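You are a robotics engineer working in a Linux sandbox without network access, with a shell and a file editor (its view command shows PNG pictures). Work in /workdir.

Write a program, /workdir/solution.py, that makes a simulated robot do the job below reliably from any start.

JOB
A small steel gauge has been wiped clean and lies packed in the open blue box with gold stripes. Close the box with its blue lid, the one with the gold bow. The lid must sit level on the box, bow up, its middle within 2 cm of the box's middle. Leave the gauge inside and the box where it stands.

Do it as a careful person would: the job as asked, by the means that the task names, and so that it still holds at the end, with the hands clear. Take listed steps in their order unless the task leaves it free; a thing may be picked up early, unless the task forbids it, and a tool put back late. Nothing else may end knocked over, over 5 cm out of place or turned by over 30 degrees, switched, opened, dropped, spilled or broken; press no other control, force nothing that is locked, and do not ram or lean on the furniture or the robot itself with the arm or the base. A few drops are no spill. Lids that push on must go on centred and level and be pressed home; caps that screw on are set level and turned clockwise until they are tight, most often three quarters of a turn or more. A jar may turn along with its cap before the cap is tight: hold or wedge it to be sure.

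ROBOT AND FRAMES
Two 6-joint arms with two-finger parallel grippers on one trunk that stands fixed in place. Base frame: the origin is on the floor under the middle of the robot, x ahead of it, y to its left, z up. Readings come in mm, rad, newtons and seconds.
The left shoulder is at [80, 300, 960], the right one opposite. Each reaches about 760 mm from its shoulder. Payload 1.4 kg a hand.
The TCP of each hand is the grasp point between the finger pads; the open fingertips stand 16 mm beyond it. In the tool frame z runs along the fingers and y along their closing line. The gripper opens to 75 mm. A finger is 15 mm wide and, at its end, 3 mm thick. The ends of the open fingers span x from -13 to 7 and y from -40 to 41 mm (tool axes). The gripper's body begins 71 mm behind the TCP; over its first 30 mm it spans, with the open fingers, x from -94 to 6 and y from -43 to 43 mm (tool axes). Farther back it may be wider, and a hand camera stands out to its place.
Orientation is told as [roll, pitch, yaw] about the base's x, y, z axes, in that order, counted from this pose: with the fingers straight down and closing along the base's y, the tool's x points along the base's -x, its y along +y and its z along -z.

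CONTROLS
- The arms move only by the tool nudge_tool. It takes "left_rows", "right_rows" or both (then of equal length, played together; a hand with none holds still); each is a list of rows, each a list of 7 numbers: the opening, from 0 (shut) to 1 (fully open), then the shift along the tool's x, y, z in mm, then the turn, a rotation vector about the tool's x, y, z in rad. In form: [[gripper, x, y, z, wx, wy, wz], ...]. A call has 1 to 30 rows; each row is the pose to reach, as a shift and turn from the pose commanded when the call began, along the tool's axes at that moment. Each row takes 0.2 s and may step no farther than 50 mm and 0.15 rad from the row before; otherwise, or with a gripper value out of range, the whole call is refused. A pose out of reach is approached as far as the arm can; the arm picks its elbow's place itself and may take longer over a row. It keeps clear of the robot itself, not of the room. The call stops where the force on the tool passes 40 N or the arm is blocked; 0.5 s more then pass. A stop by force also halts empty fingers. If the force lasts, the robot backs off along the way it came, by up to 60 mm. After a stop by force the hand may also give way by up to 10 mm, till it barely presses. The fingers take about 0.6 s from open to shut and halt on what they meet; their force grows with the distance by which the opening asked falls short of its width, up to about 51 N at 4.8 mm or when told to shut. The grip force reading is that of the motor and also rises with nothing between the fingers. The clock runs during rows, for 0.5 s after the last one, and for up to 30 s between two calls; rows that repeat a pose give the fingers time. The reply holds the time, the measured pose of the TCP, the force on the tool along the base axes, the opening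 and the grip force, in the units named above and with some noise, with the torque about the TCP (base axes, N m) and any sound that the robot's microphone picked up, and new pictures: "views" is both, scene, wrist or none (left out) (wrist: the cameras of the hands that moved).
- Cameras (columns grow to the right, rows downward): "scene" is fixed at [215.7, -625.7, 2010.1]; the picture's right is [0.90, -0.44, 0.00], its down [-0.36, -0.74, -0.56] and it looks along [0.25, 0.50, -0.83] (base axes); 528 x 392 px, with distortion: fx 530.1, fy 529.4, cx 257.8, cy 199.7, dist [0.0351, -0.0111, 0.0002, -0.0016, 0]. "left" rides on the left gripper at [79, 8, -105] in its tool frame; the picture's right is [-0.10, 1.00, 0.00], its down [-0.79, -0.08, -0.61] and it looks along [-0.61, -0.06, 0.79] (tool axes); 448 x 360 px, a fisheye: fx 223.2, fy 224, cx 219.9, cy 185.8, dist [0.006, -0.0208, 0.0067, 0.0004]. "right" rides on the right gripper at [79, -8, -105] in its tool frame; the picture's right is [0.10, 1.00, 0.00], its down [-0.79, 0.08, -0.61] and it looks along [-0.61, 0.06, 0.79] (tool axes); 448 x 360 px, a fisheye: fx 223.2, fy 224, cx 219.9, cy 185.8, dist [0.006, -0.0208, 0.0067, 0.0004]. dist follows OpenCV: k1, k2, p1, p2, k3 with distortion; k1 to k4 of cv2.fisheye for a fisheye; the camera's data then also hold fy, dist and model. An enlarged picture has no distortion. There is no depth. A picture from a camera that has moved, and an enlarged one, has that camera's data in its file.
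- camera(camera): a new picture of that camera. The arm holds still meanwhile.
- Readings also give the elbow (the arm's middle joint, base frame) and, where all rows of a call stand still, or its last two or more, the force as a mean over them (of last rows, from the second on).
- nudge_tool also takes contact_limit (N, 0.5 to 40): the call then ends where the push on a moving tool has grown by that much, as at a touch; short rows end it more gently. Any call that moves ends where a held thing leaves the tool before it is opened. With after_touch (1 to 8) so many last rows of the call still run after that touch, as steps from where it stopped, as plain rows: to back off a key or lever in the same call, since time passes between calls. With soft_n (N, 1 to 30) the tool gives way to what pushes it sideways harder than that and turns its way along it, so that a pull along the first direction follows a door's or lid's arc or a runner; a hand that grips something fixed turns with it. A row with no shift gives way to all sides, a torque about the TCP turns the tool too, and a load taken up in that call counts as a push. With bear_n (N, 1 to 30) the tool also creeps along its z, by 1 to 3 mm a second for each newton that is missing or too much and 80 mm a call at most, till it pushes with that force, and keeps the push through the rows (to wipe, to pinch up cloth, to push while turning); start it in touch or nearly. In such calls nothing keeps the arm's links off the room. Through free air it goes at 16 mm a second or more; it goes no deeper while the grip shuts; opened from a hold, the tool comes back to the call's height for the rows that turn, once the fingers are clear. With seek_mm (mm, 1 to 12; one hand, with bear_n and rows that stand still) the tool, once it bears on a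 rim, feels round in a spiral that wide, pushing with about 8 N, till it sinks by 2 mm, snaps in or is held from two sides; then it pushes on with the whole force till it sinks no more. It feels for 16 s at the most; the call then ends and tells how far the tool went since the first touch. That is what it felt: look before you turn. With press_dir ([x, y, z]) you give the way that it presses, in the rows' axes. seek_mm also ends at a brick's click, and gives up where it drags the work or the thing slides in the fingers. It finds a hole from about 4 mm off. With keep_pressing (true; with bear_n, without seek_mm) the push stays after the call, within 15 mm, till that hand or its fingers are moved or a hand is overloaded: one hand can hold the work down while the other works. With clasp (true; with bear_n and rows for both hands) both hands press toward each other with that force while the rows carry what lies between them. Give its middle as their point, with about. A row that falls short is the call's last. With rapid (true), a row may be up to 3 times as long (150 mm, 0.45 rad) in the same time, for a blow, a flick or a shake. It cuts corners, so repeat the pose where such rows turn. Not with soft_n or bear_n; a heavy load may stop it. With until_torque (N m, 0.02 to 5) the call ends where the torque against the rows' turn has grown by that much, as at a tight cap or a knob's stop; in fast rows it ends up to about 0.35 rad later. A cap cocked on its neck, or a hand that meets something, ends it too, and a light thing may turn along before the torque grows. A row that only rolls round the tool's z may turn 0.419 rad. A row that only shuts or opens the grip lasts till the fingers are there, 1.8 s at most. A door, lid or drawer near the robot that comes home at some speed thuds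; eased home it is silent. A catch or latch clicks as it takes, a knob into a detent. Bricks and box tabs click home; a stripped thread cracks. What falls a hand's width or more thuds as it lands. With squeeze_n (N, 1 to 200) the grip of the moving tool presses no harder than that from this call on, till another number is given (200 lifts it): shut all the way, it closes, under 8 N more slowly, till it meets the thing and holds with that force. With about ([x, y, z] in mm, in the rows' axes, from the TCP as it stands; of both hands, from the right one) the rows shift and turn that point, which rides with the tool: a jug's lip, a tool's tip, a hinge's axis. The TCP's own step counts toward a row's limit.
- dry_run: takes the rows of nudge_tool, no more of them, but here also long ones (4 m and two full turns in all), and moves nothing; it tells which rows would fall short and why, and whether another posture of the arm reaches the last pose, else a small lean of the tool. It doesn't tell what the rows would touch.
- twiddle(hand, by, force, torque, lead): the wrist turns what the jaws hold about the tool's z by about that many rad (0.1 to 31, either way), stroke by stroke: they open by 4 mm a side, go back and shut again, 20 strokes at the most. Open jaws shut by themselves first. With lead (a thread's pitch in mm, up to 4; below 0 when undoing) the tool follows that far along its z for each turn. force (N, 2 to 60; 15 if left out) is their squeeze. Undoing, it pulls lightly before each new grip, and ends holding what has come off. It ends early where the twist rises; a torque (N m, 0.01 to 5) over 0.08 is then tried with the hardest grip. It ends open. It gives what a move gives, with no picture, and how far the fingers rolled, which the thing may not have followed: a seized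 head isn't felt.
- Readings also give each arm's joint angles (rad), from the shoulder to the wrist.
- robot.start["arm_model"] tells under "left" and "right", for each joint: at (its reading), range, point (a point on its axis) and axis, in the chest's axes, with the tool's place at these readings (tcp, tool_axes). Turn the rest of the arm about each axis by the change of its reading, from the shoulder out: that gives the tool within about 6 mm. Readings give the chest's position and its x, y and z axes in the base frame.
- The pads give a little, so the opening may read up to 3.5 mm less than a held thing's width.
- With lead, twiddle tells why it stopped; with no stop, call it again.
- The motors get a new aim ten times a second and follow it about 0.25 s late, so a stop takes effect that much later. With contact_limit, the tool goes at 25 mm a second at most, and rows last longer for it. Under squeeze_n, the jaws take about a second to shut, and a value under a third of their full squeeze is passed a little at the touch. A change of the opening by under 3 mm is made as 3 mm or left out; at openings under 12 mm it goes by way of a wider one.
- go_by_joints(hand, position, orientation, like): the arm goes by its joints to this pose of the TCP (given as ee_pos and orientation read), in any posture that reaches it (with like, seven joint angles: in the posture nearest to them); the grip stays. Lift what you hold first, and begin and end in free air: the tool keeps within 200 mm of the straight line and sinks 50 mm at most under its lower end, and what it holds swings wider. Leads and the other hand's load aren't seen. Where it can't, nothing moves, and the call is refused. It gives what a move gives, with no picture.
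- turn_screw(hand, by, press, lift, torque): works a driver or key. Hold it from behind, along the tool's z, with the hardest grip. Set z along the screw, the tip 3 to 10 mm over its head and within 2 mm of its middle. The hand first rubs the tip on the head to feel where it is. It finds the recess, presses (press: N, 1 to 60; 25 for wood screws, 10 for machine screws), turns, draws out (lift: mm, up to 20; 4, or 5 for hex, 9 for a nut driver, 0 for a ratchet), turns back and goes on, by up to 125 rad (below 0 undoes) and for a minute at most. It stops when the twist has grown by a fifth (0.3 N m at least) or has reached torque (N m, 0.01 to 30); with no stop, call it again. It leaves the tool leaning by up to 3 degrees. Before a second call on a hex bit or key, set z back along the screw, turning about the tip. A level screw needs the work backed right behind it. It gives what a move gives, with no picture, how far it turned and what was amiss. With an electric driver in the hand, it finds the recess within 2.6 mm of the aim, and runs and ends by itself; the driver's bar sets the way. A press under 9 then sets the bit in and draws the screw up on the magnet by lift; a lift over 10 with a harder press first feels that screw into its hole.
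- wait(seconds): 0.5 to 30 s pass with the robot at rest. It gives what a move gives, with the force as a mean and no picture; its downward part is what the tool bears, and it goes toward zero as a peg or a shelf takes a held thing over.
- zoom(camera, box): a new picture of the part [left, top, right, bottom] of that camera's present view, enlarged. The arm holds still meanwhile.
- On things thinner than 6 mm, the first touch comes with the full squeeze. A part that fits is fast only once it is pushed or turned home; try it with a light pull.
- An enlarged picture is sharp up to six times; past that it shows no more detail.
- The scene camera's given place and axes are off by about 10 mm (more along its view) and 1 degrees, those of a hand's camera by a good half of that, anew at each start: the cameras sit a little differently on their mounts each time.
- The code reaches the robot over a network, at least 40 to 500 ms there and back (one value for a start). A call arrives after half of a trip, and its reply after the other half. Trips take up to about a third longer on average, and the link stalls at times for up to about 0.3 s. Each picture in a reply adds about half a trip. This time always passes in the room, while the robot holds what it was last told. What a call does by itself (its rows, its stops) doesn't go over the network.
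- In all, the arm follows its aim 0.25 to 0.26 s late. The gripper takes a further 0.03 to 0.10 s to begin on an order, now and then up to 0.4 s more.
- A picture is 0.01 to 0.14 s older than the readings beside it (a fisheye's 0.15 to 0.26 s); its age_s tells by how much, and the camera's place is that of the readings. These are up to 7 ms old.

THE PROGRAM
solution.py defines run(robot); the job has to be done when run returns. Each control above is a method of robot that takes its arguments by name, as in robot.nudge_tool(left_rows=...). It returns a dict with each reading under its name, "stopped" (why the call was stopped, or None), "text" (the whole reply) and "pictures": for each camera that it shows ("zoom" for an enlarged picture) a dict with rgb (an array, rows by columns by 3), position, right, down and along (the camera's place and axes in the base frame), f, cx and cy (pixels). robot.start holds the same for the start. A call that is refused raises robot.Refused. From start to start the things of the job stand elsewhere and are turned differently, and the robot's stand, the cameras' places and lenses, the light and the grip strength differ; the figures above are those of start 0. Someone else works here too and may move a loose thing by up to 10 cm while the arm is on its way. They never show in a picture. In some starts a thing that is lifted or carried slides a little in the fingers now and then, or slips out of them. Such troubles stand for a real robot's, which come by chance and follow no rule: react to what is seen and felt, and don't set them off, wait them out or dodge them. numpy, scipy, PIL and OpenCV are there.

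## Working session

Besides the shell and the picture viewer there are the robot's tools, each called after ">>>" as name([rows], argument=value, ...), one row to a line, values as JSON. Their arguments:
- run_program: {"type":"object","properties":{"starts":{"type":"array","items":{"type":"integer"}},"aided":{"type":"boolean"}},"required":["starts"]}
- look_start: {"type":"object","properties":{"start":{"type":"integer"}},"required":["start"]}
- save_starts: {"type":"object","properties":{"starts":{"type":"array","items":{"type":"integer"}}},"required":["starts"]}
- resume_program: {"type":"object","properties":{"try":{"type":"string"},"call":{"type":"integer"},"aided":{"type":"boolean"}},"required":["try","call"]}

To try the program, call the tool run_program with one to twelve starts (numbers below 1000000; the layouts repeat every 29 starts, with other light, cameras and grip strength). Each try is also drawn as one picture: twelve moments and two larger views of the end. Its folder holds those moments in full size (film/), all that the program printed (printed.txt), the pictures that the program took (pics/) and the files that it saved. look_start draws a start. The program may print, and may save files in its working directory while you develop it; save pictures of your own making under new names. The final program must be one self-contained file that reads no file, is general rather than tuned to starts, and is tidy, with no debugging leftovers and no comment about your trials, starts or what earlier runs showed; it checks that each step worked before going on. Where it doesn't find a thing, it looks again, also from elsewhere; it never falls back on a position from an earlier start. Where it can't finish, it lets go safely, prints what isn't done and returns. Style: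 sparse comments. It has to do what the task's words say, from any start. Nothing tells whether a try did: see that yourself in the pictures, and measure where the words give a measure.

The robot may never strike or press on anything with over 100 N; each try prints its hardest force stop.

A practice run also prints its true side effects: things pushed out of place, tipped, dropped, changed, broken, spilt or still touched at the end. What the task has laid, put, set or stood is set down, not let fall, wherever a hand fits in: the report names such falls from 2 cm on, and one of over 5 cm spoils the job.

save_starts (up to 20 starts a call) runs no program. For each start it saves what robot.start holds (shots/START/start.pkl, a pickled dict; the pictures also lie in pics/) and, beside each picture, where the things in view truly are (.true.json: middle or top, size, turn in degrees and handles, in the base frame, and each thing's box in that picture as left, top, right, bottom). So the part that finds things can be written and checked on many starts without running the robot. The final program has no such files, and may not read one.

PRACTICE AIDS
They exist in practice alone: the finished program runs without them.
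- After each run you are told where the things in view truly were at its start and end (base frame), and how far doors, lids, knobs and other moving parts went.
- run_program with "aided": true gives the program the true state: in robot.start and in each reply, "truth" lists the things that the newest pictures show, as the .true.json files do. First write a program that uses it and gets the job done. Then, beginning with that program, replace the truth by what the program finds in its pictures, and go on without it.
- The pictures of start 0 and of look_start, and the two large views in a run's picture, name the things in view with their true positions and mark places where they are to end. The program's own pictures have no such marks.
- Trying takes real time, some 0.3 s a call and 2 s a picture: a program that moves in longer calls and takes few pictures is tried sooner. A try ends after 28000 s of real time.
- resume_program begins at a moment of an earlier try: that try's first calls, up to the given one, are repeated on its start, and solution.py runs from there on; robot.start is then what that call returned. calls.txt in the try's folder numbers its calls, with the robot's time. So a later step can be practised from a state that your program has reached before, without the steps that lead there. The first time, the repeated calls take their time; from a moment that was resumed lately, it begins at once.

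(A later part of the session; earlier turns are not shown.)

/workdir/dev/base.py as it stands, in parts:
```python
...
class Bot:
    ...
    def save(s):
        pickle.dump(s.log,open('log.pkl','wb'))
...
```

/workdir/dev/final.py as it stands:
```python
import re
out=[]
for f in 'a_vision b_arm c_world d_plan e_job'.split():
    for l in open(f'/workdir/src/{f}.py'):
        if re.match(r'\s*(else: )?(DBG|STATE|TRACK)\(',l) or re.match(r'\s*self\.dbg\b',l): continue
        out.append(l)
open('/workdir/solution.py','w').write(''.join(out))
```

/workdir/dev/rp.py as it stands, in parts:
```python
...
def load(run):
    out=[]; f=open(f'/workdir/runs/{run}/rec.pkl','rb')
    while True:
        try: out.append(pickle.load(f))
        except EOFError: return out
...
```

>>> run_program(starts=[5800,5816], aided=true)

```text
start 5800: the program ran to its end; ended at 102 s after 62 calls; force stops 0; side effects: none; picture: runs/029_start5800/film.png
truly, at the start (base frame, mm): box lid middle [612.0, -82.0, 926.0], turned -82.0 degrees; gift box middle [624.0, 150.0, 948.0], turned 90.0 degrees; lobe gauge middle [613.0, 150.0, 907.0], turned 90.0 degrees; round-nose pliers middle [748.0, 310.0, 905.0], turned -175.0 degrees; resin pendant middle [734.0, -140.0, 902.0], turned 90.0 degrees; round-nose pliers moving handle middle [770.0, 285.0, 905.0], turned to 5.0 degrees (shut 0.0, open 30.0); flat-nose pliers middle [752.0, 228.0, 905.0], turned 170.0 degrees; flat-nose pliers moving handle middle [762.0, 200.0, 905.0], turned to 5.0 degrees (shut 0.0, open 30.0); dice keyring middle [776.0, -322.0, 909.0], turned 83.0 degrees; swivel clasp middle [779.0, -384.0, 903.0], turned 84.0 degrees; resin bear keyring middle [782.0, -260.0, 915.0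], turned 83.0 degrees; composing table bead cupboard door middle [474.0, 325.0, 485.0], turned to 0.0 degrees (shut 0.0, open 105.0); composing table cord cupboard door middle [474.0, -225.0, 485.0], turned to 0.0 degrees (shut 0.0, open 105.0); flower charm middle [779.0, -446.0, 904.0], turned 89.0 degrees; resin pendant middle [809.0, -140.0, 902.0], turned 90.0 degrees; star charm middle [779.0, -508.0, 904.0], turned 99.0 degrees
truly, at the end (base frame, mm): box lid middle [623.0, 150.0, 997.0], turned 0.0 degrees; gift box middle [624.0, 150.0, 948.0], turned 90.0 degrees; resin pendant middle [734.0, -140.0, 902.0], turned 90.0 degrees; flat-nose pliers moving handle middle [762.0, 200.0, 905.0], turned to 5.0 degrees (shut 0.0, open 30.0); flat-nose pliers middle [752.0, 228.0, 905.0], turned 170.0 degrees; round-nose pliers moving handle middle [770.0, 285.0, 905.0], turned to 5.0 degrees (shut 0.0, open 30.0)
truly, parts that move: round-nose pliers moving handle turns from 0 (shut) to 30 (open) degrees: 5 at the start, 5 to 5 on the way, 5 at the end; flat-nose pliers moving handle turns from 0 (shut) to 30 (open) degrees: 5 at the start, 5 to 5 on the way, 5 at the end; composing table bead cupboard door turns from 0 (shut) to 105 (open) degrees: 0 at the start, 0 to 0 on the way, 0 at the end; composing table cord cupboard door turns from 0 (shut) to 105 (open) degrees: 0 at the start, 0 to 0 on the way, 0 at the end; bead scale tare key slides from 0 (shut) to 3 (open) mm: -0 at the start, -0 to -0 on the way, -0 at the end
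The box is closed.

start 5816: the program ran to its end; ended at 159 s after 81 calls; force stops 0; side effects: none; picture: runs/029_start5816/film.png
truly, at the start (base frame, mm): box lid middle [568.0, -37.0, 926.0], turned 42.0 degrees; gift box middle [577.0, 200.0, 948.0], turned 90.0 degrees; lobe gauge middle [566.0, 200.0, 907.0], turned 90.0 degrees; flat-nose pliers moving handle middle [715.0, 250.0, 905.0], turned to 5.0 degrees (shut 0.0, open 30.0); flat-nose pliers middle [705.0, 278.0, 905.0], turned 170.0 degrees; round-nose pliers moving handle middle [723.0, 335.0, 905.0], turned to 5.0 degrees (shut 0.0, open 30.0); round-nose pliers middle [701.0, 360.0, 905.0], turned -175.0 degrees; resin pendant middle [687.0, -90.0, 902.0], turned 90.0 degrees; swivel clasp middle [779.0, -334.0, 903.0], turned 84.0 degrees; dice keyring middle [776.0, -272.0, 909.0], turned 83.0 degrees; flower charm middle [779.0, -396.0, 904.0], turned 89.0 degrees; resin bear keyring middle [782.0, -210.0, 915.0], turned 83.0 degrees; composing table bead cupboard door middle [474.0, 375.0, 485.0], turned to 0.0 degrees (shut 0.0, open 105.0); resin pendant middle [762.0, -90.0, 902.0], turned 90.0 degrees; composing table cord cupboard door middle [474.0, -175.0, 485.0], turned to 0.0 degrees (shut 0.0, open 105.0); star charm middle [779.0, -458.0, 904.0], turned 99.0 degrees
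truly, at the end (base frame, mm): box lid middle [577.0, 201.0, 997.0], turned 0.0 degrees; gift box middle [577.0, 200.0, 948.0], turned 90.0 degrees; flat-nose pliers moving handle middle [715.0, 250.0, 905.0], turned to 5.0 degrees (shut 0.0, open 30.0); resin pendant middle [687.0, -90.0, 902.0], turned 90.0 degrees; flat-nose pliers middle [705.0, 278.0, 905.0], turned 170.0 degrees; round-nose pliers moving handle middle [723.0, 335.0, 905.0], turned to 5.0 degrees (shut 0.0, open 30.0); round-nose pliers middle [701.0, 360.0, 905.0], turned -175.0 degrees
truly, parts that move: flat-nose pliers moving handle turns from 0 (shut) to 30 (open) degrees: 5 at the start, 5 to 5 on the way, 5 at the end; round-nose pliers moving handle turns from 0 (shut) to 30 (open) degrees: 5 at the start, 5 to 5 on the way, 5 at the end; composing table bead cupboard door turns from 0 (shut) to 105 (open) degrees: 0 at the start, 0 to 0 on the way, 0 at the end; composing table cord cupboard door turns from 0 (shut) to 105 (open) degrees: 0 at the start, 0 to 0 on the way, 0 at the end; bead scale tare key slides from 0 (shut) to 3 (open) mm: -0 at the start, -0 to -0 on the way, -0 at the end
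The box is closed.
```

```bash
cd /workdir; for r in 5800 5816; do echo == $r; sh dev/s.sh 029_start$r 170 | head -52; done
```

```text
== 5800
survey
    search scene lid 0.79 [619.4 -67. 894.6] yaw 99.2 up [-0.4 -0.3]
    sl.79 ll-#0 rl.67
    search scene box 0.73 [623.9 165.3 988.3] yaw 0.9 up [-0.9 -0.3]
 t=6 box [623.9 154.6 997. ] rel [-10.6 -232.9 -97.3] yaw 98.5 up [0. 0.] || box 624,150 y90 rel -12,-232,-97 y-82 t0
    sb.72 lb.81 rb.82
take left cost 1.04 lean 61 skew 15 x -18
    ll.86 ll.86 ll.95
  at bow [-0.8 0.9 -0.9 0.2 -0.1 0. ]
  grasp [-7.7 -1.3 46.3] [6.4 -60.6 0.3] 16.8 ll.92
  grasp [-7.7 -1.3 47. ] [6.7 -61.4 -0. ] 16.8 ll.93
  grasp [-8. -1.2 47.3] [6.7 -61.7 -0.2] 16.8 ll.94 rl.72 sl.68
    lb-#12 rb.58 sb-#14 sb-#15 lb-#16 rb.57
    search scene box 0.00 [600. 0. 997.] yaw 0.0 up [0. 0.]
    search left box 0.00 [600. 0. 997.] yaw 0.0 up [0. 0.]
    search right box 0.58 [625.4 163.1 991.4] yaw -178.8 up [0.1 0.2]
    sb-#18 lb-#19 rb.57
  box hidden
carry 0.08 ['[585.9 -24.9 1027. ] yaw -33.0 up [0. -0.]', '[620.9 156.5 1027. ] yaw 0.5 up [-0. -0.]']
  seat 0.0 lowest -73.88955946745091 gap [71.9]
  grasp [-7.6 -1.2 46.8] [6.7 -61.3 -0.1] 16.8 ll.95 rl-#22 sl.64
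 t=43 box [619.7 155.1 997. ] rel [-36.4 -181.5 24.7] yaw -33.6 up [0.4 -0.6] || box 624,150 y90 rel -38,-181,25 y-34 t1
    lb.60 rb.77 sb-#26
carry 0.00 ['[619.7 155.1 1027. ] yaw 0.6 up [-0. -0.]']
  seat 0.0 lowest 23.558447353113706 gap [34.]
  grasp [-7.4 -1.4 46.6] [6.8 -61. -0.2] 16.8 ll.96 rl.76 sl.67
 t=54 box [619.8 153.5 996.8] rel [-1.1 -3.4 35.6] yaw -1.2 up [-0.8 -0.6] || box 624,150 y90 rel -3,-4,35 y-1 t1
  align [0.6 3.4 -21.6 -0.7 0.8 1.2]
  grasp [-7.5 -1.4 46.9] [6.8 -61.3 -0.3] 16.8 lb-#30 rb.95 sb-#32 ll.96 rl.72 sl.68
 t=61 box [620. 153. 996.8] rel [-2.1 4.5 23.9] yaw 0.3 up [-0.5 -0.2] || box 624,150 y90 rel -4,4,24 y1 t1
  align [1.7 -4.5 -9.9 -0.2 0.5 -0.3]
  grasp [-7.8 -1.4 47. ] [6.8 -61.3 -0.4] 16.8 lb-#36 rb.97 sb-#38 ll.96 rl.73 sl.68
 t=68 box [620.7 153.7 996.7] rel [-0.7 1.8 21.7] yaw 1.0 up [-0.5 0.5] || box 624,150 y90 rel -1,2,22 y1 t1
  align [0.2 -1.8 -7.7 0.5 0.5 -1. ]
  grasp [-7.6 -1.3 46.9] [6.8 -61.2 -0.4] 16.8 lb.53 rb.96 sb-#44 ll.95 rl.76 sl.69
 t=74 box [620.8 154.1 996.7] rel [-1.3 -0.7 16. ] yaw 0.3 up [0.1 0.4] || box 624,150 y90 rel -2,-1,17 y0 t1
  align [0.8 0.7 -2. 0.4 -0.1 -0.3]
    lb.61 rb.96 sb-#50
  down [2.6, -2.2, 1.4] lag [0.4 -1.4 4.2]
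  grasp [-7.6 -1.3 47. ] [7.1 -61.4 -0.7] 16.8 ll.95 rl.84 sl.64
 t=79 box [620.7 154.1 996.7] rel [-0.8 -0.2 -7.4] yaw 0.2 up [0.3 0.1] || box 624,150 y90 rel -1,0,-7 y0 t0
    lb.92 rb.95 sb-#56 sb-#57 lb.86 rb.95
    perch 0.90 [-0.9 -0.2 -26.2] yaw 0.0 up [0.1 0.1] guess (1, 0)
    sl.63 ll.90 rl.78
inspect
 t=87 box [620.6 153.9 996.7] rel [-0.6 -0.2 -26.5] yaw 0.1 up [0.1 -0.1] || box 624,150 y90 rel -1,0,-26 y0 t0
survey
 t=101 box [621.1 155.2 996.8] rel [-0.7 -0.5 -26.5] yaw 0.7 up [0.2 -0.1] || box 624,150 y90 rel -1,0,-26 y0 t0
== 5816
survey
    search scene lid 0.66 [559.5 -45.3 905.7] yaw 41.9 up [0.6 0.6]
    sl.65 ll.71 rl.89
    search scene box 0.60 [583.3 197.7 994.5] yaw -0.6 up [-0.8 -0.6]
    search left box 0.79 [586.4 196.4 994.1] yaw -1.9 up [-0.5 1.5]
 t=7 box [584.2 200.8 997. ] rel [-7.4 -237.8 -97.3] yaw 42.2 up [0. -0.] || box 577,200 y90 rel -9,-237,-97 y42 t0
    lb.77 sb.58 rb.91
take right cost 0.00 lean 54 skew -0 x -5
    rl.89 rl.88 rl.84
  at bow [-1.4 -0.9 1. 0. 0.1 0.1]
  grasp [-3.6 -0.6 44.6] [6.5 -53.8 -0.1] 16.6 rl.84
  grasp [-3.5 -0.6 44.6] [6.4 -53.8 -0.1] 16.6 rl.84
  grasp [-3.7 -0.4 44.7] [6.4 -53.9 -0.1] 16.6 rl.86
survey
 t=54 box [577.4 199.4 997.1] rel [-48. -168.1 -97.2] yaw 6.8 up [0.6 -0.4] || box 577,200 y90 rel -47,-168,-97 y6 t0
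    sl-#10 ll.75 rl.85 sb.66 lb.80 rb.88
take left cost 0.00 lean 54 skew 0 x -5
    ll.86 ll.88 ll.85
  at bow [-1.2 0.6 -1.9 0.3 0.7 0.1]
  grasp [-4.3 -0.4 45. ] [5.8 -53.8 -0.3] 16.6 ll.87
  grasp [-3.7 -0.9 45. ] [5.7 -53.8 -0.2] 16.6 ll.84
  grasp [-3.8 -0.9 45. ] [5.9 -53.7 -0.2] 16.6 ll.84 rl.75 sl.70
 t=85 box [581.6 194.7 997.1] rel [-47.3 -168. -76.4] yaw 6.5 up [0.7 -0.5] || box 577,200 y90 rel -47,-168,-76 y6 t1
    lb.87 rb-#25 sb-#26
carry 0.01 ['[533. 43.7 1027.1] yaw -0.4 up [0. -0.]', '[581.6 194.7 1027.1] yaw -0.4 up [0. 0.]']
  seat 0.0 lowest -77.69310768184289 gap [26.1]
  grasp [-4.4 -0.5 46.5] [7. -55.3 -0.9] 16.6 ll.78 rl.58 sl.73
 t=93 box [581.6 194.1 997. ] rel [-47.3 -156.4 32.8] yaw -0.6 up [1.1 0.4] || box 577,200 y90 rel -47,-156,32 y-1 t1
    lb.63 rb.86 sb-#32
carry 0.00 ['[581.6 194.1 1027. ] yaw -0.5 up [0. 0.]']
  seat 0.0 lowest 30.976167065496725 gap [38.]
  grasp [-3.9 -0.5 46.5] [6.9 -55.1 -1. ] 16.6 ll.83 rl.78 sl.74
 t=106 box [582.1 192.7 996.9] rel [-2.8 3.1 29.8] yaw 0.6 up [0.9 -0.1] || box 577,200 y90 rel -3,3,30 y0 t1
  align [2.3 -3.1 -15.8 -0.1 -0.9 -0.6]
  grasp [-4.1 -0.6 46.6] [6.7 -55.2 -1. ] 16.6 lb.59 rb.95 sb-#38 ll.85 rl.83 sl.69
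 t=114 box [582.2 192. 996.9] rel [-1.8 2.3 18.8] yaw 0.1 up [-0.3 0.2] || box 577,200 y90 rel -2,2,19 y0 t1
  align [1.2 -2.3 -4.8 0.2 0.3 -0.1]
  grasp [-4.1 -0.5 46.7] [6.9 -55.2 -0.9] 16.6 lb.65 rb.97 sb-#44 ll.85 rl.77 sl.69
 t=121 box [582.1 192.2 996.9] rel [0.3 0.3 22.8] yaw -0.2 up [-0.8 0.4] || box 577,200 y90 rel 0,1,23 y0 t1
  align [-0.8 -0.3 -8.8 0.4 0.8 0.2]
    lb.60 rb.97 sb-#50
  down [4.0, -0.5, 1.0] lag [1.4 0.2 3.9]
  grasp [-4. -0.5 46.5] [6.8 -55.1 -0.8] 16.6 ll.79 rl.84 sl.65
 t=129 box [582. 192. 996.9] rel [-0.7 0.4 -10.1] yaw -0.4 up [-0.2 0.3] || box 577,200 y90 rel -1,1,-10 y0 t0
    lb.89 rb.96 sb-#56 sb-#57 lb.89 rb.95
    perch 0.90 [-0.6 0.3 -25.7] yaw -0.3 up [-0. -0.] guess (1, 0)
    sl.71 ll.90 rl.80
inspect
 t=139 box [582.2 191.8 996.8] rel [-0.3 0.3 -26.3] yaw -0.3 up [0. -0.1] || box 577,200 y90 rel 0,1,-26 y0 t0
survey
 t=157 box [582.5 192.3 996.9] rel [-0.2 1.2 -26.3] yaw 0.6 up [0. -0.1] || box 577,200 y90 rel 0,1,-26 y0 t0
```

```bash
cd /workdir; ls runs/028_start5816/pics | grep png | tr '\n' ' '
```

```text
000_left.png 000_right.png 000_scene.png 004_scene.png 005_left.png 006_right.png 010_right.png 015_right.png 018_right.png 020_right.png 024_right.png 026_right.png 036_scene.png 037_left.png 038_right.png 042_left.png 046_left.png 050_left.png 052_left.png 056_left.png 057_left.png 058_zoom.png 059_zoom.png 063_left.png 064_zoom.png 065_zoom.png 080_scene.png 081_left.png 082_right.png 086_left.png 091_left.png 094_left.png 097_left.png 101_left.png 102_left.png 103_zoom.png 104_zoom.png 107_left.png 108_zoom.png 109_zoom.png 113_left.png 114_zoom.png 115_zoom.png 118_left.png 119_zoom.png 120_zoom.png 122_left.png 123_zoom.png 124_zoom.png 127_left.png 128_zoom.png 129_zoom.png 131_left.png 132_zoom.png 133_zoom.png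 136_left.png 137_zoom.png 138_zoom.png 140_left.png 141_zoom.png 142_zoom.png 145_left.png 146_zoom.png 147_zoom.png 149_left.png 150_zoom.png 151_zoom.png 156_zoom.png 157_zoom.png 158_zoom.png 162_scene.png 163_left.png 164_right.png 
```

```bash
cd /workdir; python3 - <<'P'
from PIL import Image
import json
fs=['052_left','057_left','063_left','064_zoom','065_zoom','107_left']
ims=[Image.open(f'runs/028_start5816/pics/{f}.png').convert('RGB').resize((560,450)) for f in fs]
m=Image.new('RGB',(1680,900))
for i,im in enumerate(ims): m.paste(im,((i%3)*560,(i//3)*450))
m.save('dev/m.png')
for f in fs:
    j=json.load(open(f'runs/028_start5816/pics/{f}.json')); print(f,j['position'],j['along'])
P
```

```text
052_left [398.6, 13.9, 944.0] [0.9839, 0.1785, -0.0055]
057_left [398.2, 14.9, 966.5] [0.9837, 0.1789, -0.0171]
063_left [388.6, 30.5, 1083.6] [0.9951, 0.0636, -0.0757]
064_zoom [246.0, -451.3, 1145.9] [0.825, 0.5411, -0.163]
065_zoom [263.7, -563.0, 1607.5] [0.2554, 0.6605, -0.706]
107_left [400.8, 33.5, 1061.0] [0.9939, 0.0571, 0.0949]
```

View /workdir/dev/m.png

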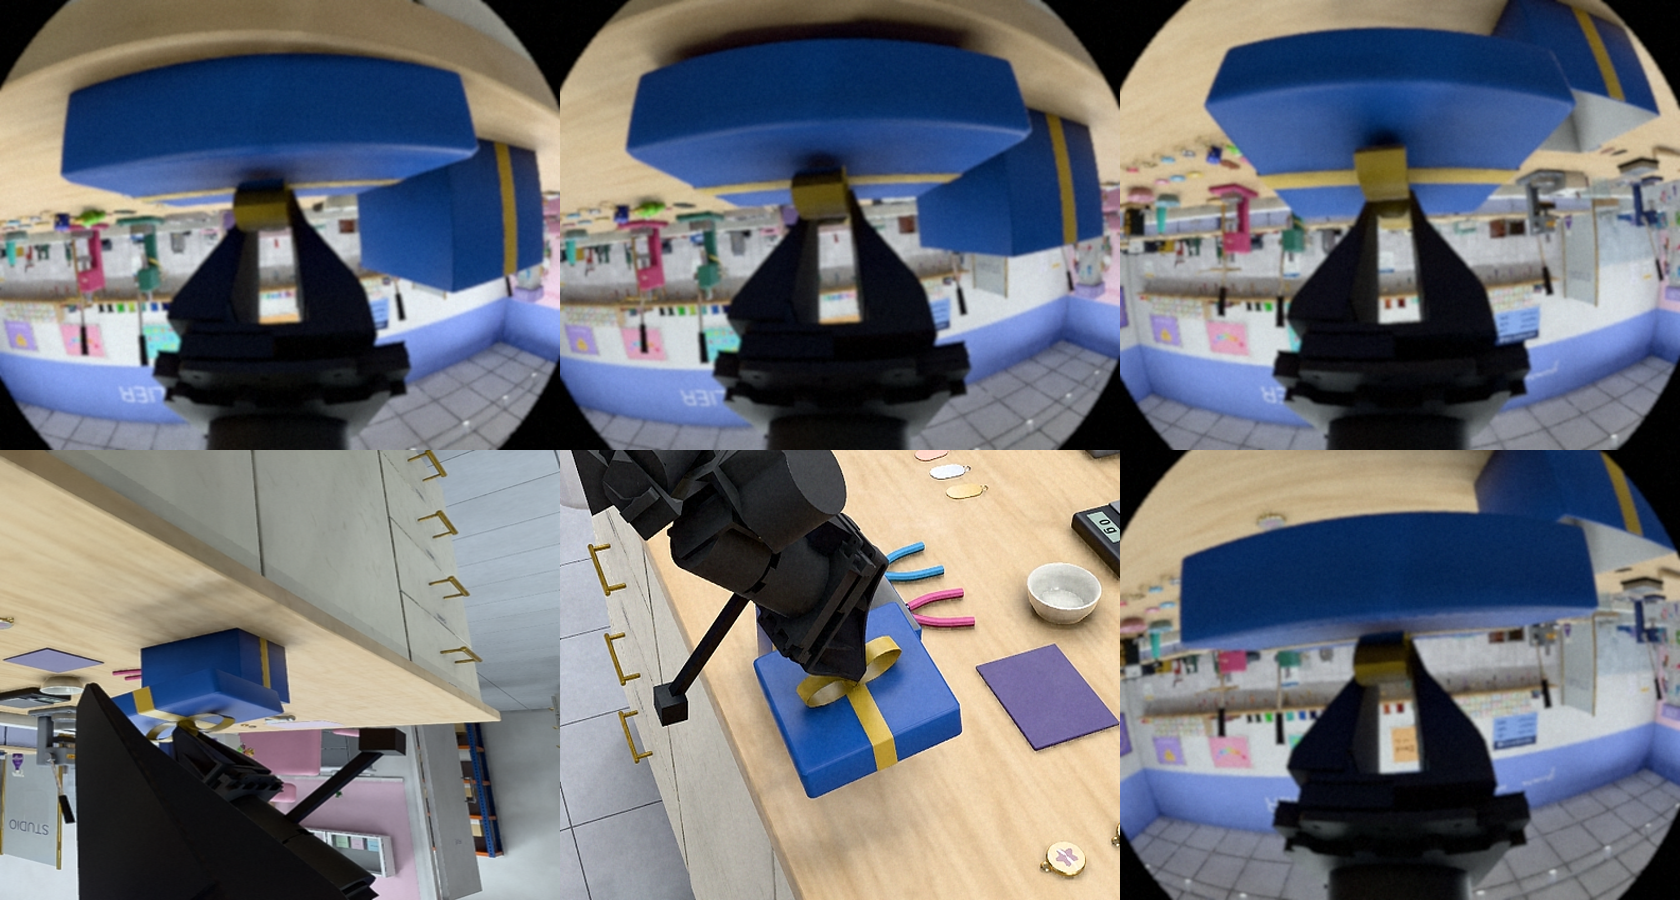

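```bash
cd /workdir; python3 dev/final.py; python3 -m py_compile solution.py; awk 'length>120' solution.py | wc -l; grep -n "DBG\|STATE\|TRACK\|truth\|open(\|dbg" solution.py; cp solution.py dev/final_030.py; md5sum solution.py; diff dev/final_028.py solution.py
```

```text
0
aa4b4c6dd15c10f8cf46370a6e81dd07  solution.py
370a371,374
> class BoxHidden(Trouble):
>     """No camera shows enough of the box."""
> 
> 
1027c1031
<             raise Trouble("the box is out of sight")
---
>             raise BoxHidden("the box is out of sight")
1037a1042
>         """Brings the lid over the box, high enough to clear it even while the arm hides it."""
1039c1044,1045
<             self.measure()
---
>             with suppress(BoxHidden):
>                 self.measure()
```

>>> run_program(starts=[8700,8718,8721,8722,8723,8724,8725,8727,8728,8703,8707,8713])

```text
start 8700: the program ran to its end; ended at 116 s after 60 calls; force stops 0; side effects: none; picture: runs/030_start8700/film.png
truly, at the start (base frame, mm): box lid middle [612.0, -82.0, 926.0], turned -82.0 degrees; gift box middle [624.0, 150.0, 948.0], turned 90.0 degrees; lobe gauge middle [613.0, 150.0, 907.0], turned 90.0 degrees; round-nose pliers middle [748.0, 310.0, 905.0], turned -175.0 degrees; resin pendant middle [734.0, -140.0, 902.0], turned 90.0 degrees; round-nose pliers moving handle middle [770.0, 285.0, 905.0], turned to 5.0 degrees (shut 0.0, open 30.0); flat-nose pliers middle [752.0, 228.0, 905.0], turned 170.0 degrees; flat-nose pliers moving handle middle [762.0, 200.0, 905.0], turned to 5.0 degrees (shut 0.0, open 30.0); dice keyring middle [776.0, -322.0, 909.0], turned 83.0 degrees; swivel clasp middle [779.0, -384.0, 903.0], turned 84.0 degrees; resin bear keyring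 middle [782.0, -260.0, 915.0], turned 83.0 degrees; composing table bead cupboard door middle [474.0, 325.0, 485.0], turned to 0.0 degrees (shut 0.0, open 105.0); composing table cord cupboard door middle [474.0, -225.0, 485.0], turned to 0.0 degrees (shut 0.0, open 105.0); flower charm middle [779.0, -446.0, 904.0], turned 89.0 degrees; resin pendant middle [809.0, -140.0, 902.0], turned 90.0 degrees; star charm middle [779.0, -508.0, 904.0], turned 99.0 degrees
truly, at the end (base frame, mm): box lid middle [624.0, 151.0, 997.0], turned 0.0 degrees; gift box middle [624.0, 150.0, 948.0], turned 90.0 degrees; resin pendant middle [734.0, -140.0, 902.0], turned 90.0 degrees; flat-nose pliers moving handle middle [762.0, 200.0, 905.0], turned to 5.0 degrees (shut 0.0, open 30.0); flat-nose pliers middle [752.0, 228.0, 905.0], turned 170.0 degrees
truly, parts that move: round-nose pliers moving handle turns from 0 (shut) to 30 (open) degrees: 5 at the start, 5 to 5 on the way, 5 at the end; flat-nose pliers moving handle turns from 0 (shut) to 30 (open) degrees: 5 at the start, 5 to 5 on the way, 5 at the end; composing table bead cupboard door turns from 0 (shut) to 105 (open) degrees: 0 at the start, 0 to 0 on the way, 0 at the end; composing table cord cupboard door turns from 0 (shut) to 105 (open) degrees: 0 at the start, 0 to 0 on the way, 0 at the end
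The box is closed.

start 8718: the program ran to its end; ended at 107 s after 63 calls; force stops 0; side effects: none; picture: runs/030_start8718/film.png
truly, at the start (base frame, mm): box lid middle [584.0, -55.0, 926.0], turned -45.0 degrees; gift box middle [680.0, 238.0, 948.0], turned 90.0 degrees; swivel clasp middle [779.0, -334.0, 903.0], turned 84.0 degrees; dice keyring middle [776.0, -272.0, 909.0], turned 83.0 degrees; flower charm middle [779.0, -396.0, 904.0], turned 89.0 degrees; resin bear keyring middle [782.0, -210.0, 915.0], turned 83.0 degrees; composing table bead cupboard door middle [474.0, 375.0, 485.0], turned to 0.0 degrees (shut 0.0, open 105.0); flat-nose pliers moving handle middle [818.0, 288.0, 905.0], turned to 5.0 degrees (shut 0.0, open 30.0); composing table cord cupboard door middle [474.0, -175.0, 485.0], turned to 0.0 degrees (shut 0.0, open 105.0); star charm middle [779.0, -458.0, 904.0], turned 99.0 degrees; flat-nose pliers middle [808.0, 316.0, 905.0], turned 170.0 degrees; round-nose pliers moving handle middle [826.0, 373.0, 905.0], turned to 5.0 degrees (shut 0.0, open 30.0); round-nose pliers middle [804.0, 398.0, 905.0], turned -175.0 degrees; heart charm middle [779.0, -520.0, 904.0], turned 100.0 degrees
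truly, at the end (base frame, mm): box lid middle [681.0, 238.0, 997.0], turned 0.0 degrees; gift box middle [680.0, 238.0, 948.0], turned 90.0 degrees
truly, parts that move: composing table bead cupboard door turns from 0 (shut) to 105 (open) degrees: 0 at the start, 0 to 0 on the way, 0 at the end; flat-nose pliers moving handle turns from 0 (shut) to 30 (open) degrees: 5 at the start, 5 to 5 on the way, 5 at the end; composing table cord cupboard door turns from 0 (shut) to 105 (open) degrees: 0 at the start, 0 to 0 on the way, 0 at the end; round-nose pliers moving handle turns from 0 (shut) to 30 (open) degrees: 5 at the start, 5 to 5 on the way, 5 at the end; bead scale tare key slides from 0 (shut) to 3 (open) mm: -0 at the start, -0 to -0 on the way, -0 at the end
The box is closed.

start 8721: the program ran to its end; ended at 141 s after 84 calls; force stops 0; side effects: none; picture: runs/030_start8721/film.png
truly, at the start (base frame, mm): box lid middle [585.0, -202.0, 926.0], turned -24.0 degrees; gift box middle [586.0, 150.0, 948.0], turned 90.0 degrees; lobe gauge middle [575.0, 150.0, 907.0], turned 90.0 degrees; round-nose pliers middle [710.0, 310.0, 905.0], turned -175.0 degrees; resin pendant middle [696.0, -140.0, 902.0], turned 90.0 degrees; round-nose pliers moving handle middle [732.0, 285.0, 905.0], turned to 5.0 degrees (shut 0.0, open 30.0); flat-nose pliers middle [714.0, 228.0, 905.0], turned 170.0 degrees; flat-nose pliers moving handle middle [724.0, 200.0, 905.0], turned to 5.0 degrees (shut 0.0, open 30.0); dice keyring middle [776.0, -322.0, 909.0], turned 83.0 degrees; resin bear keyring middle [782.0, -260.0, 915.0], turned 83.0 degrees; resin pendant middle [771.0, -140.0, 902.0], turned 90.0 degrees; composing table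 bead cupboard door middle [474.0, 325.0, 485.0], turned to 0.0 degrees (shut 0.0, open 105.0); composing table cord cupboard door middle [474.0, -225.0, 485.0], turned to 0.0 degrees (shut 0.0, open 105.0); flower charm middle [779.0, -446.0, 904.0], turned 89.0 degrees; star charm middle [779.0, -508.0, 904.0], turned 99.0 degrees
truly, at the end (base frame, mm): box lid middle [586.0, 150.0, 997.0], turned 0.0 degrees; gift box middle [586.0, 150.0, 948.0], turned 90.0 degrees; resin pendant middle [696.0, -140.0, 902.0], turned 90.0 degrees; flat-nose pliers moving handle middle [724.0, 200.0, 905.0], turned to 5.0 degrees (shut 0.0, open 30.0); flat-nose pliers middle [714.0, 228.0, 905.0], turned 170.0 degrees; round-nose pliers moving handle middle [732.0, 285.0, 905.0], turned to 5.0 degrees (shut 0.0, open 30.0); round-nose pliers middle [710.0, 310.0, 905.0], turned -175.0 degrees
truly, parts that move: round-nose pliers moving handle turns from 0 (shut) to 30 (open) degrees: 5 at the start, 5 to 5 on the way, 5 at the end; flat-nose pliers moving handle turns from 0 (shut) to 30 (open) degrees: 5 at the start, 5 to 5 on the way, 5 at the end; composing table bead cupboard door turns from 0 (shut) to 105 (open) degrees: 0 at the start, 0 to 0 on the way, 0 at the end; composing table cord cupboard door turns from 0 (shut) to 105 (open) degrees: 0 at the start, 0 to 0 on the way, 0 at the end; bead scale tare key slides from 0 (shut) to 3 (open) mm: -0 at the start, -0 to -0 on the way, -0 at the end
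The box is closed.

start 8722: the program ran to its end; ended at 125 s after 66 calls; force stops 0; side effects: none; picture: runs/030_start8722/film.png
truly, at the start (base frame, mm): box lid middle [578.0, -154.0, 926.0], turned -55.0 degrees; gift box middle [595.0, 200.0, 948.0], turned 90.0 degrees; lobe gauge middle [584.0, 200.0, 907.0], turned 90.0 degrees; flat-nose pliers moving handle middle [733.0, 250.0, 905.0], turned to 5.0 degrees (shut 0.0, open 30.0); flat-nose pliers middle [723.0, 278.0, 905.0], turned 170.0 degrees; round-nose pliers moving handle middle [741.0, 335.0, 905.0], turned to 5.0 degrees (shut 0.0, open 30.0); round-nose pliers middle [719.0, 360.0, 905.0], turned -175.0 degrees; resin pendant middle [705.0, -90.0, 902.0], turned 90.0 degrees; composing table bead cupboard door middle [524.0, 375.0, 485.0], turned to 0.0 degrees (shut 0.0, open 105.0); resin pendant middle [780.0, -90.0, 902.0], turned 90.0 degrees; composing table cord cupboard door middle [524.0, -175.0, 485.0], turned to 0.0 degrees (shut 0.0, open 105.0); bead mat middle [795.0, 100.0, 902.0], turned 90.0 degrees; swivel clasp middle [829.0, -334.0, 903.0], turned 84.0 degrees
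truly, at the end (base frame, mm): box lid middle [595.0, 200.0, 997.0], turned 0.0 degrees; gift box middle [595.0, 200.0, 948.0], turned 90.0 degrees; flat-nose pliers moving handle middle [733.0, 250.0, 905.0], turned to 5.0 degrees (shut 0.0, open 30.0); flat-nose pliers middle [723.0, 278.0, 905.0], turned 170.0 degrees; resin pendant middle [705.0, -90.0, 902.0], turned 90.0 degrees; round-nose pliers moving handle middle [741.0, 335.0, 905.0], turned to 5.0 degrees (shut 0.0, open 30.0); round-nose pliers middle [719.0, 360.0, 905.0], turned -175.0 degrees
truly, parts that move: flat-nose pliers moving handle turns from 0 (shut) to 30 (open) degrees: 5 at the start, 5 to 5 on the way, 5 at the end; round-nose pliers moving handle turns from 0 (shut) to 30 (open) degrees: 5 at the start, 5 to 5 on the way, 5 at the end; composing table bead cupboard door turns from 0 (shut) to 105 (open) degrees: 0 at the start, 0 to 0 on the way, 0 at the end; composing table cord cupboard door turns from 0 (shut) to 105 (open) degrees: 0 at the start, 0 to 0 on the way, 0 at the end
The box is closed.

start 8723: the program ran to its end; ended at 204 s after 109 calls; force stops 0; side effects: none; picture: runs/030_start8723/film.png
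truly, at the start (base frame, mm): box lid middle [612.0, -66.0, 926.0], turned 6.0 degrees; gift box middle [541.0, 100.0, 948.0], turned 90.0 degrees; lobe gauge middle [530.0, 100.0, 907.0], turned 90.0 degrees; resin pendant middle [651.0, -190.0, 902.0], turned 90.0 degrees; round-nose pliers middle [665.0, 260.0, 905.0], turned -175.0 degrees; round-nose pliers moving handle middle [687.0, 235.0, 905.0], turned to 5.0 degrees (shut 0.0, open 30.0); flat-nose pliers middle [669.0, 178.0, 905.0], turned 170.0 degrees; flat-nose pliers moving handle middle [679.0, 150.0, 905.0], turned to 5.0 degrees (shut 0.0, open 30.0); resin pendant middle [726.0, -190.0, 902.0], turned 90.0 degrees; resin bear keyring middle [782.0, -310.0, 915.0], turned 83.0 degrees; dice keyring middle [776.0, -372.0, 909.0], turned 83.0 degrees; composing table cord cupboard door middle [474.0, -275.0, 485.0], turned to 0.0 degrees (shut 0.0, open 105.0); composing table bead cupboard door middle [474.0, 275.0, 485.0], turned to 0.0 degrees (shut 0.0, open 105.0); swivel clasp middle [779.0, -434.0, 903.0], turned 84.0 degrees; resin pendant middle [801.0, -190.0, 902.0], turned 90.0 degrees; flower charm middle [779.0, -496.0, 904.0], turned 89.0 degrees
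truly, at the end (base frame, mm): box lid middle [536.0, 101.0, 997.0], turned 0.0 degrees; gift box middle [537.0, 101.0, 948.0], turned 90.0 degrees; resin pendant middle [651.0, -190.0, 902.0], turned 90.0 degrees; flat-nose pliers moving handle middle [679.0, 150.0, 905.0], turned to 5.0 degrees (shut 0.0, open 30.0); flat-nose pliers middle [669.0, 178.0, 905.0], turned 170.0 degrees; round-nose pliers moving handle middle [687.0, 235.0, 905.0], turned to 5.0 degrees (shut 0.0, open 30.0); round-nose pliers middle [665.0, 260.0, 905.0], turned -175.0 degrees; resin pendant middle [726.0, -190.0, 902.0], turned 90.0 degrees; bead mat middle [741.0, 0.0, 902.0], turned 90.0 degrees
truly, parts that move: round-nose pliers moving handle turns from 0 (shut) to 30 (open) degrees: 5 at the start, 5 to 5 on the way, 5 at the end; flat-nose pliers moving handle turns from 0 (shut) to 30 (open) degrees: 5 at the start, 5 to 5 on the way, 5 at the end; composing table cord cupboard door turns from 0 (shut) to 105 (open) degrees: 0 at the start, 0 to 0 on the way, 0 at the end; composing table bead cupboard door turns from 0 (shut) to 105 (open) degrees: 0 at the start, 0 to 0 on the way, 0 at the end; bead scale tare key slides from 0 (shut) to 3 (open) mm: -0 at the start, -0 to -0 on the way, -0 at the end
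Setback: the lid is no longer where it was
The box is closed.

start 8724: the program ran to its end; ended at 201 s after 105 calls; force stops 0; side effects: none; picture: runs/030_start8724/film.png
truly, at the start (base frame, mm): box lid middle [644.0, 35.0, 926.0], turned 92.0 degrees; gift box middle [633.0, 200.0, 948.0], turned 90.0 degrees; lobe gauge middle [622.0, 200.0, 907.0], turned 90.0 degrees; flat-nose pliers moving handle middle [771.0, 250.0, 905.0], turned to 5.0 degrees (shut 0.0, open 30.0); flat-nose pliers middle [761.0, 278.0, 905.0], turned 170.0 degrees; round-nose pliers moving handle middle [779.0, 335.0, 905.0], turned to 5.0 degrees (shut 0.0, open 30.0); round-nose pliers middle [757.0, 360.0, 905.0], turned -175.0 degrees; swivel clasp middle [779.0, -334.0, 903.0], turned 84.0 degrees; dice keyring middle [776.0, -272.0, 909.0], turned 83.0 degrees; resin pendant middle [743.0, -90.0, 902.0], turned 90.0 degrees; flower charm middle [779.0, -396.0, 904.0], turned 89.0 degrees; composing table bead cupboard door middle [474.0, 375.0, 485.0], turned to 0.0 degrees (shut 0.0, open 105.0); resin bear keyring middle [782.0, -210.0, 915.0], turned 83.0 degrees; composing table cord cupboard door middle [474.0, -175.0, 485.0], turned to 0.0 degrees (shut 0.0, open 105.0); star charm middle [779.0, -458.0, 904.0], turned 99.0 degrees
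truly, at the end (base frame, mm): box lid middle [634.0, 200.0, 997.0], turned 0.0 degrees; gift box middle [633.0, 200.0, 948.0], turned 90.0 degrees
truly, parts that move: flat-nose pliers moving handle turns from 0 (shut) to 30 (open) degrees: 5 at the start, 5 to 5 on the way, 5 at the end; round-nose pliers moving handle turns from 0 (shut) to 30 (open) degrees: 5 at the start, 5 to 5 on the way, 5 at the end; composing table bead cupboard door turns from 0 (shut) to 105 (open) degrees: 0 at the start, 0 to 0 on the way, 0 at the end; composing table cord cupboard door turns from 0 (shut) to 105 (open) degrees: 0 at the start, 0 to 0 on the way, 0 at the end; bead scale tare key slides from 0 (shut) to 3 (open) mm: -0 at the start, -0 to -0 on the way, -0 at the end
Setback: the right arm was stopped: stopped in row 1 (right hand): the held thing left the tool; the commanded pose is now the measured one
Setback: the lid is no longer where it was
The box is closed.

start 8725: the program ran to its end; ended at 107 s after 57 calls; force stops 0; side effects: none; picture: runs/030_start8725/film.png
truly, at the start (base frame, mm): box lid middle [595.0, -75.0, 926.0], turned 148.0 degrees; gift box middle [616.0, 150.0, 948.0], turned 90.0 degrees; lobe gauge middle [605.0, 150.0, 907.0], turned 90.0 degrees; round-nose pliers middle [740.0, 310.0, 905.0], turned -175.0 degrees; round-nose pliers moving handle middle [762.0, 285.0, 905.0], turned to 5.0 degrees (shut 0.0, open 30.0); resin pendant middle [726.0, -140.0, 902.0], turned 90.0 degrees; flat-nose pliers middle [744.0, 228.0, 905.0], turned 170.0 degrees; flat-nose pliers moving handle middle [754.0, 200.0, 905.0], turned to 5.0 degrees (shut 0.0, open 30.0); dice keyring middle [776.0, -322.0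, 909.0], turned 83.0 degrees; swivel clasp middle [779.0, -384.0, 903.0], turned 84.0 degrees; resin bear keyring middle [782.0, -260.0, 915.0], turned 83.0 degrees; composing table bead cupboard door middle [474.0, 325.0, 485.0], turned to 0.0 degrees (shut 0.0, open 105.0); composing table cord cupboard door middle [474.0, -225.0, 485.0], turned to 0.0 degrees (shut 0.0, open 105.0); flower charm middle [779.0, -446.0, 904.0], turned 89.0 degrees; resin pendant middle [801.0, -140.0, 902.0], turned 90.0 degrees; star charm middle [779.0, -508.0, 904.0], turned 99.0 degrees
truly, at the end (base frame, mm): box lid middle [617.0, 151.0, 997.0], turned -179.0 degrees; gift box middle [617.0, 150.0, 948.0], turned 90.0 degrees; resin pendant middle [726.0, -140.0, 902.0], turned 90.0 degrees; flat-nose pliers moving handle middle [754.0, 200.0, 905.0], turned to 5.0 degrees (shut 0.0, open 30.0); flat-nose pliers middle [744.0, 228.0, 905.0], turned 170.0 degrees; round-nose pliers moving handle middle [762.0, 285.0, 905.0], turned to 5.0 degrees (shut 0.0, open 30.0); round-nose pliers middle [740.0, 310.0, 905.0], turned -175.0 degrees
truly, parts that move: round-nose pliers moving handle turns from 0 (shut) to 30 (open) degrees: 5 at the start, 5 to 5 on the way, 5 at the end; flat-nose pliers moving handle turns from 0 (shut) to 30 (open) degrees: 5 at the start, 5 to 5 on the way, 5 at the end; composing table bead cupboard door turns from 0 (shut) to 105 (open) degrees: 0 at the start, 0 to 0 on the way, 0 at the end; composing table cord cupboard door turns from 0 (shut) to 105 (open) degrees: 0 at the start, 0 to 0 on the way, 0 at the end; bead scale tare key slides from 0 (shut) to 3 (open) mm: -0 at the start, -0 to -0 on the way, -0 at the end
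The box is closed.

start 8727: the program ran to its end; ended at 122 s after 67 calls; force stops 0; side effects: none; picture: runs/030_start8727/film.png
truly, at the start (base frame, mm): box lid middle [536.0, -147.0, 926.0], turned -88.0 degrees; gift box middle [550.0, 150.0, 948.0], turned 90.0 degrees; lobe gauge middle [539.0, 150.0, 907.0], turned 90.0 degrees; round-nose pliers middle [674.0, 310.0, 905.0], turned -175.0 degrees; round-nose pliers moving handle middle [696.0, 285.0, 905.0], turned to 5.0 degrees (shut 0.0, open 30.0); resin pendant middle [660.0, -140.0, 902.0], turned 90.0 degrees; flat-nose pliers middle [678.0, 228.0, 905.0], turned 170.0 degrees; flat-nose pliers moving handle middle [688.0, 200.0, 905.0], turned to 5.0 degrees (shut 0.0, open 30.0); resin pendant middle [735.0, -140.0, 902.0], turned 90.0 degrees; dice keyring middle [776.0, -322.0, 909.0], turned 83.0 degrees; swivel clasp middle [779.0, -384.0, 903.0], turned 84.0 degrees; resin bear keyring middle [782.0, -260.0, 915.0], turned 83.0 degrees; composing table bead cupboard door middle [474.0, 325.0, 485.0], turned to 0.0 degrees (shut 0.0, open 105.0); composing table cord cupboard door middle [474.0, -225.0, 485.0], turned to 0.0 degrees (shut 0.0, open 105.0); flower charm middle [779.0, -446.0, 904.0], turned 89.0 degrees; bead mat middle [750.0, 50.0, 902.0], turned 90.0 degrees
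truly, at the end (base frame, mm): box lid middle [550.0, 150.0, 997.0], turned 0.0 degrees; gift box middle [550.0, 150.0, 948.0], turned 90.0 degrees; resin pendant middle [660.0, -140.0, 902.0], turned 90.0 degrees; flat-nose pliers moving handle middle [688.0, 200.0, 905.0], turned to 5.0 degrees (shut 0.0, open 30.0); round-nose pliers moving handle middle [696.0, 285.0, 905.0], turned to 5.0 degrees (shut 0.0, open 30.0); flat-nose pliers middle [678.0, 228.0, 905.0], turned 170.0 degrees; round-nose pliers middle [674.0, 310.0, 905.0], turned -175.0 degrees; resin pendant middle [735.0, -140.0, 902.0], turned 90.0 degrees
truly, parts that move: round-nose pliers moving handle turns from 0 (shut) to 30 (open) degrees: 5 at the start, 5 to 5 on the way, 5 at the end; flat-nose pliers moving handle turns from 0 (shut) to 30 (open) degrees: 5 at the start, 5 to 5 on the way, 5 at the end; composing table bead cupboard door turns from 0 (shut) to 105 (open) degrees: 0 at the start, 0 to 0 on the way, 0 at the end; composing table cord cupboard door turns from 0 (shut) to 105 (open) degrees: 0 at the start, 0 to 0 on the way, 0 at the end; bead scale tare key slides from 0 (shut) to 3 (open) mm: -0 at the start, -0 to -0 on the way, -0 at the end
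The box is closed.

start 8728: the program ran to its end; ended at 134 s after 83 calls; force stops 0; side effects: none; picture: runs/030_start8728/film.png
truly, at the start (base frame, mm): box lid middle [608.0, -136.0, 926.0], turned -18.0 degrees; gift box middle [646.0, 150.0, 948.0], turned 90.0 degrees; lobe gauge middle [635.0, 150.0, 907.0], turned 90.0 degrees; resin pendant middle [756.0, -140.0, 902.0], turned 90.0 degrees; dice keyring middle [776.0, -322.0, 909.0], turned 83.0 degrees; flat-nose pliers moving handle middle [784.0, 200.0, 905.0], turned to 5.0 degrees (shut 0.0, open 30.0); flat-nose pliers middle [774.0, 228.0, 905.0], turned 170.0 degrees; swivel clasp middle [779.0, -384.0, 903.0], turned 84.0 degrees; resin bear keyring middle [782.0, -260.0, 915.0], turned 83.0 degrees; composing table bead cupboard door middle [474.0, 325.0, 485.0], turned to 0.0 degrees (shut 0.0, open 105.0); composing table cord cupboard door middle [474.0, -225.0, 485.0], turned to 0.0 degrees (shut 0.0, open 105.0); flower charm middle [779.0, -446.0, 904.0], turned 89.0 degrees; star charm middle [779.0, -508.0, 904.0], turned 99.0 degrees
truly, at the end (base frame, mm): box lid middle [647.0, 150.0, 997.0], turned 0.0 degrees; gift box middle [646.0, 150.0, 948.0], turned 90.0 degrees
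truly, parts that move: flat-nose pliers moving handle turns from 0 (shut) to 30 (open) degrees: 5 at the start, 5 to 5 on the way, 5 at the end; composing table bead cupboard door turns from 0 (shut) to 105 (open) degrees: 0 at the start, 0 to 0 on the way, 0 at the end; composing table cord cupboard door turns from 0 (shut) to 105 (open) degrees: 0 at the start, 0 to 0 on the way, 0 at the end; round-nose pliers moving handle turns from 0 (shut) to 30 (open) degrees: 5 at the start, 5 to 5 on the way, 5 at the end
The box is closed.

start 8703: the program ran to its end; ended at 113 s after 68 calls; force stops 0; side effects: none; picture: runs/030_start8703/film.png
truly, at the start (base frame, mm): box lid middle [550.0, -87.0, 926.0], turned -73.0 degrees; gift box middle [610.0, 200.0, 948.0], turned 90.0 degrees; lobe gauge middle [599.0, 200.0, 907.0], turned 90.0 degrees; flat-nose pliers moving handle middle [748.0, 250.0, 905.0], turned to 5.0 degrees (shut 0.0, open 30.0); flat-nose pliers middle [738.0, 278.0, 905.0], turned 170.0 degrees; round-nose pliers moving handle middle [756.0, 335.0, 905.0], turned to 5.0 degrees (shut 0.0, open 30.0); round-nose pliers middle [734.0, 360.0, 905.0], turned -175.0 degrees; resin pendant middle [720.0, -90.0, 902.0], turned 90.0 degrees; swivel clasp middle [779.0, -334.0, 903.0], turned 84.0 degrees; dice keyring middle [776.0, -272.0, 909.0], turned 83.0 degrees; flower charm middle [779.0, -396.0, 904.0], turned 89.0 degrees; resin bear keyring middle [782.0, -210.0, 915.0], turned 83.0 degrees; composing table bead cupboard door middle [474.0, 375.0, 485.0], turned to 0.0 degrees (shut 0.0, open 105.0); composing table cord cupboard door middle [474.0, -175.0, 485.0], turned to 0.0 degrees (shut 0.0, open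 105.0); star charm middle [779.0, -458.0, 904.0], turned 99.0 degrees
truly, at the end (base frame, mm): box lid middle [608.0, 200.0, 997.0], turned 0.0 degrees; gift box middle [609.0, 201.0, 948.0], turned 90.0 degrees; flat-nose pliers moving handle middle [748.0, 250.0, 905.0], turned to 5.0 degrees (shut 0.0, open 30.0); flat-nose pliers middle [738.0, 278.0, 905.0], turned 170.0 degrees
truly, parts that move: flat-nose pliers moving handle turns from 0 (shut) to 30 (open) degrees: 5 at the start, 5 to 5 on the way, 5 at the end; round-nose pliers moving handle turns from 0 (shut) to 30 (open) degrees: 5 at the start, 5 to 5 on the way, 5 at the end; composing table bead cupboard door turns from 0 (shut) to 105 (open) degrees: 0 at the start, 0 to 0 on the way, 0 at the end; composing table cord cupboard door turns from 0 (shut) to 105 (open) degrees: 0 at the start, 0 to 0 on the way, 0 at the end; bead scale tare key slides from 0 (shut) to 3 (open) mm: -0 at the start, -0 to -0 on the way, -0 at the end
The box is closed.

start 8707: the program ran to its end; ended at 144 s after 89 calls; force stops 0; side effects: none; picture: runs/030_start8707/film.png
truly, at the start (base frame, mm): box lid middle [608.0, -155.0, 926.0], turned -59.0 degrees; gift box middle [644.0, 150.0, 948.0], turned 90.0 degrees; resin pendant middle [754.0, -140.0, 902.0], turned 90.0 degrees; flat-nose pliers moving handle middle [782.0, 200.0, 905.0], turned to 5.0 degrees (shut 0.0, open 30.0); dice keyring middle [776.0, -322.0, 909.0], turned 83.0 degrees; swivel clasp middle [779.0, -384.0, 903.0], turned 84.0 degrees; resin bear keyring middle [782.0, -260.0, 915.0], turned 83.0 degrees; composing table bead cupboard door middle [474.0, 325.0, 485.0], turned to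 0.0 degrees (shut 0.0, open 105.0); composing table cord cupboard door middle [474.0, -225.0, 485.0], turned to 0.0 degrees (shut 0.0, open 105.0); flower charm middle [779.0, -446.0, 904.0], turned 89.0 degrees; star charm middle [779.0, -508.0, 904.0], turned 99.0 degrees
truly, at the end (base frame, mm): box lid middle [645.0, 149.0, 997.0], turned 0.0 degrees; gift box middle [645.0, 149.0, 948.0], turned 90.0 degrees
truly, parts that move: flat-nose pliers moving handle turns from 0 (shut) to 30 (open) degrees: 5 at the start, 5 to 5 on the way, 5 at the end; composing table bead cupboard door turns from 0 (shut) to 105 (open) degrees: 0 at the start, 0 to 0 on the way, 0 at the end; composing table cord cupboard door turns from 0 (shut) to 105 (open) degrees: 0 at the start, 0 to 0 on the way, 0 at the end; round-nose pliers moving handle turns from 0 (shut) to 30 (open) degrees: 5 at the start, 5 to 5 on the way, 5 at the end
The box is closed.

start 8713: the program ran to its end; ended at 173 s after 88 calls; force stops 0; side effects: none; picture: runs/030_start8713/film.png
truly, at the start (base frame, mm): box lid middle [629.0, -59.0, 926.0], turned -144.0 degrees; gift box middle [676.0, 150.0, 948.0], turned 90.0 degrees; composing table bead cupboard door middle [524.0, 325.0, 485.0], turned to 0.0 degrees (shut 0.0, open 105.0); resin pendant middle [786.0, -140.0, 902.0], turned 90.0 degrees; round-nose pliers middle [800.0, 310.0, 905.0], turned -175.0 degrees; round-nose pliers moving handle middle [822.0, 285.0, 905.0], turned to 5.0 degrees (shut 0.0, open 30.0); composing table cord cupboard door middle [524.0, -225.0, 485.0], turned to 0.0 degrees (shut 0.0, open 105.0); flat-nose pliers moving handle middle [814.0, 200.0, 905.0],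 turned to 5.0 degrees (shut 0.0, open 30.0); flat-nose pliers middle [804.0, 228.0, 905.0], turned 170.0 degrees; dice keyring middle [826.0, -322.0, 909.0], turned 83.0 degrees
truly, at the end (base frame, mm): box lid middle [677.0, 151.0, 997.0], turned 179.0 degrees; gift box middle [676.0, 150.0, 948.0], turned 90.0 degrees
truly, parts that move: composing table bead cupboard door turns from 0 (shut) to 105 (open) degrees: 0 at the start, 0 to 0 on the way, 0 at the end; round-nose pliers moving handle turns from 0 (shut) to 30 (open) degrees: 5 at the start, 5 to 5 on the way, 5 at the end; composing table cord cupboard door turns from 0 (shut) to 105 (open) degrees: 0 at the start, 0 to 0 on the way, 0 at the end; flat-nose pliers moving handle turns from 0 (shut) to 30 (open) degrees: 5 at the start, 5 to 5 on the way, 5 at the end; bead scale tare key slides from 0 (shut) to 3 (open) mm: -0 at the start, -0 to -0 on the way, -0 at the end
The box is closed.
```

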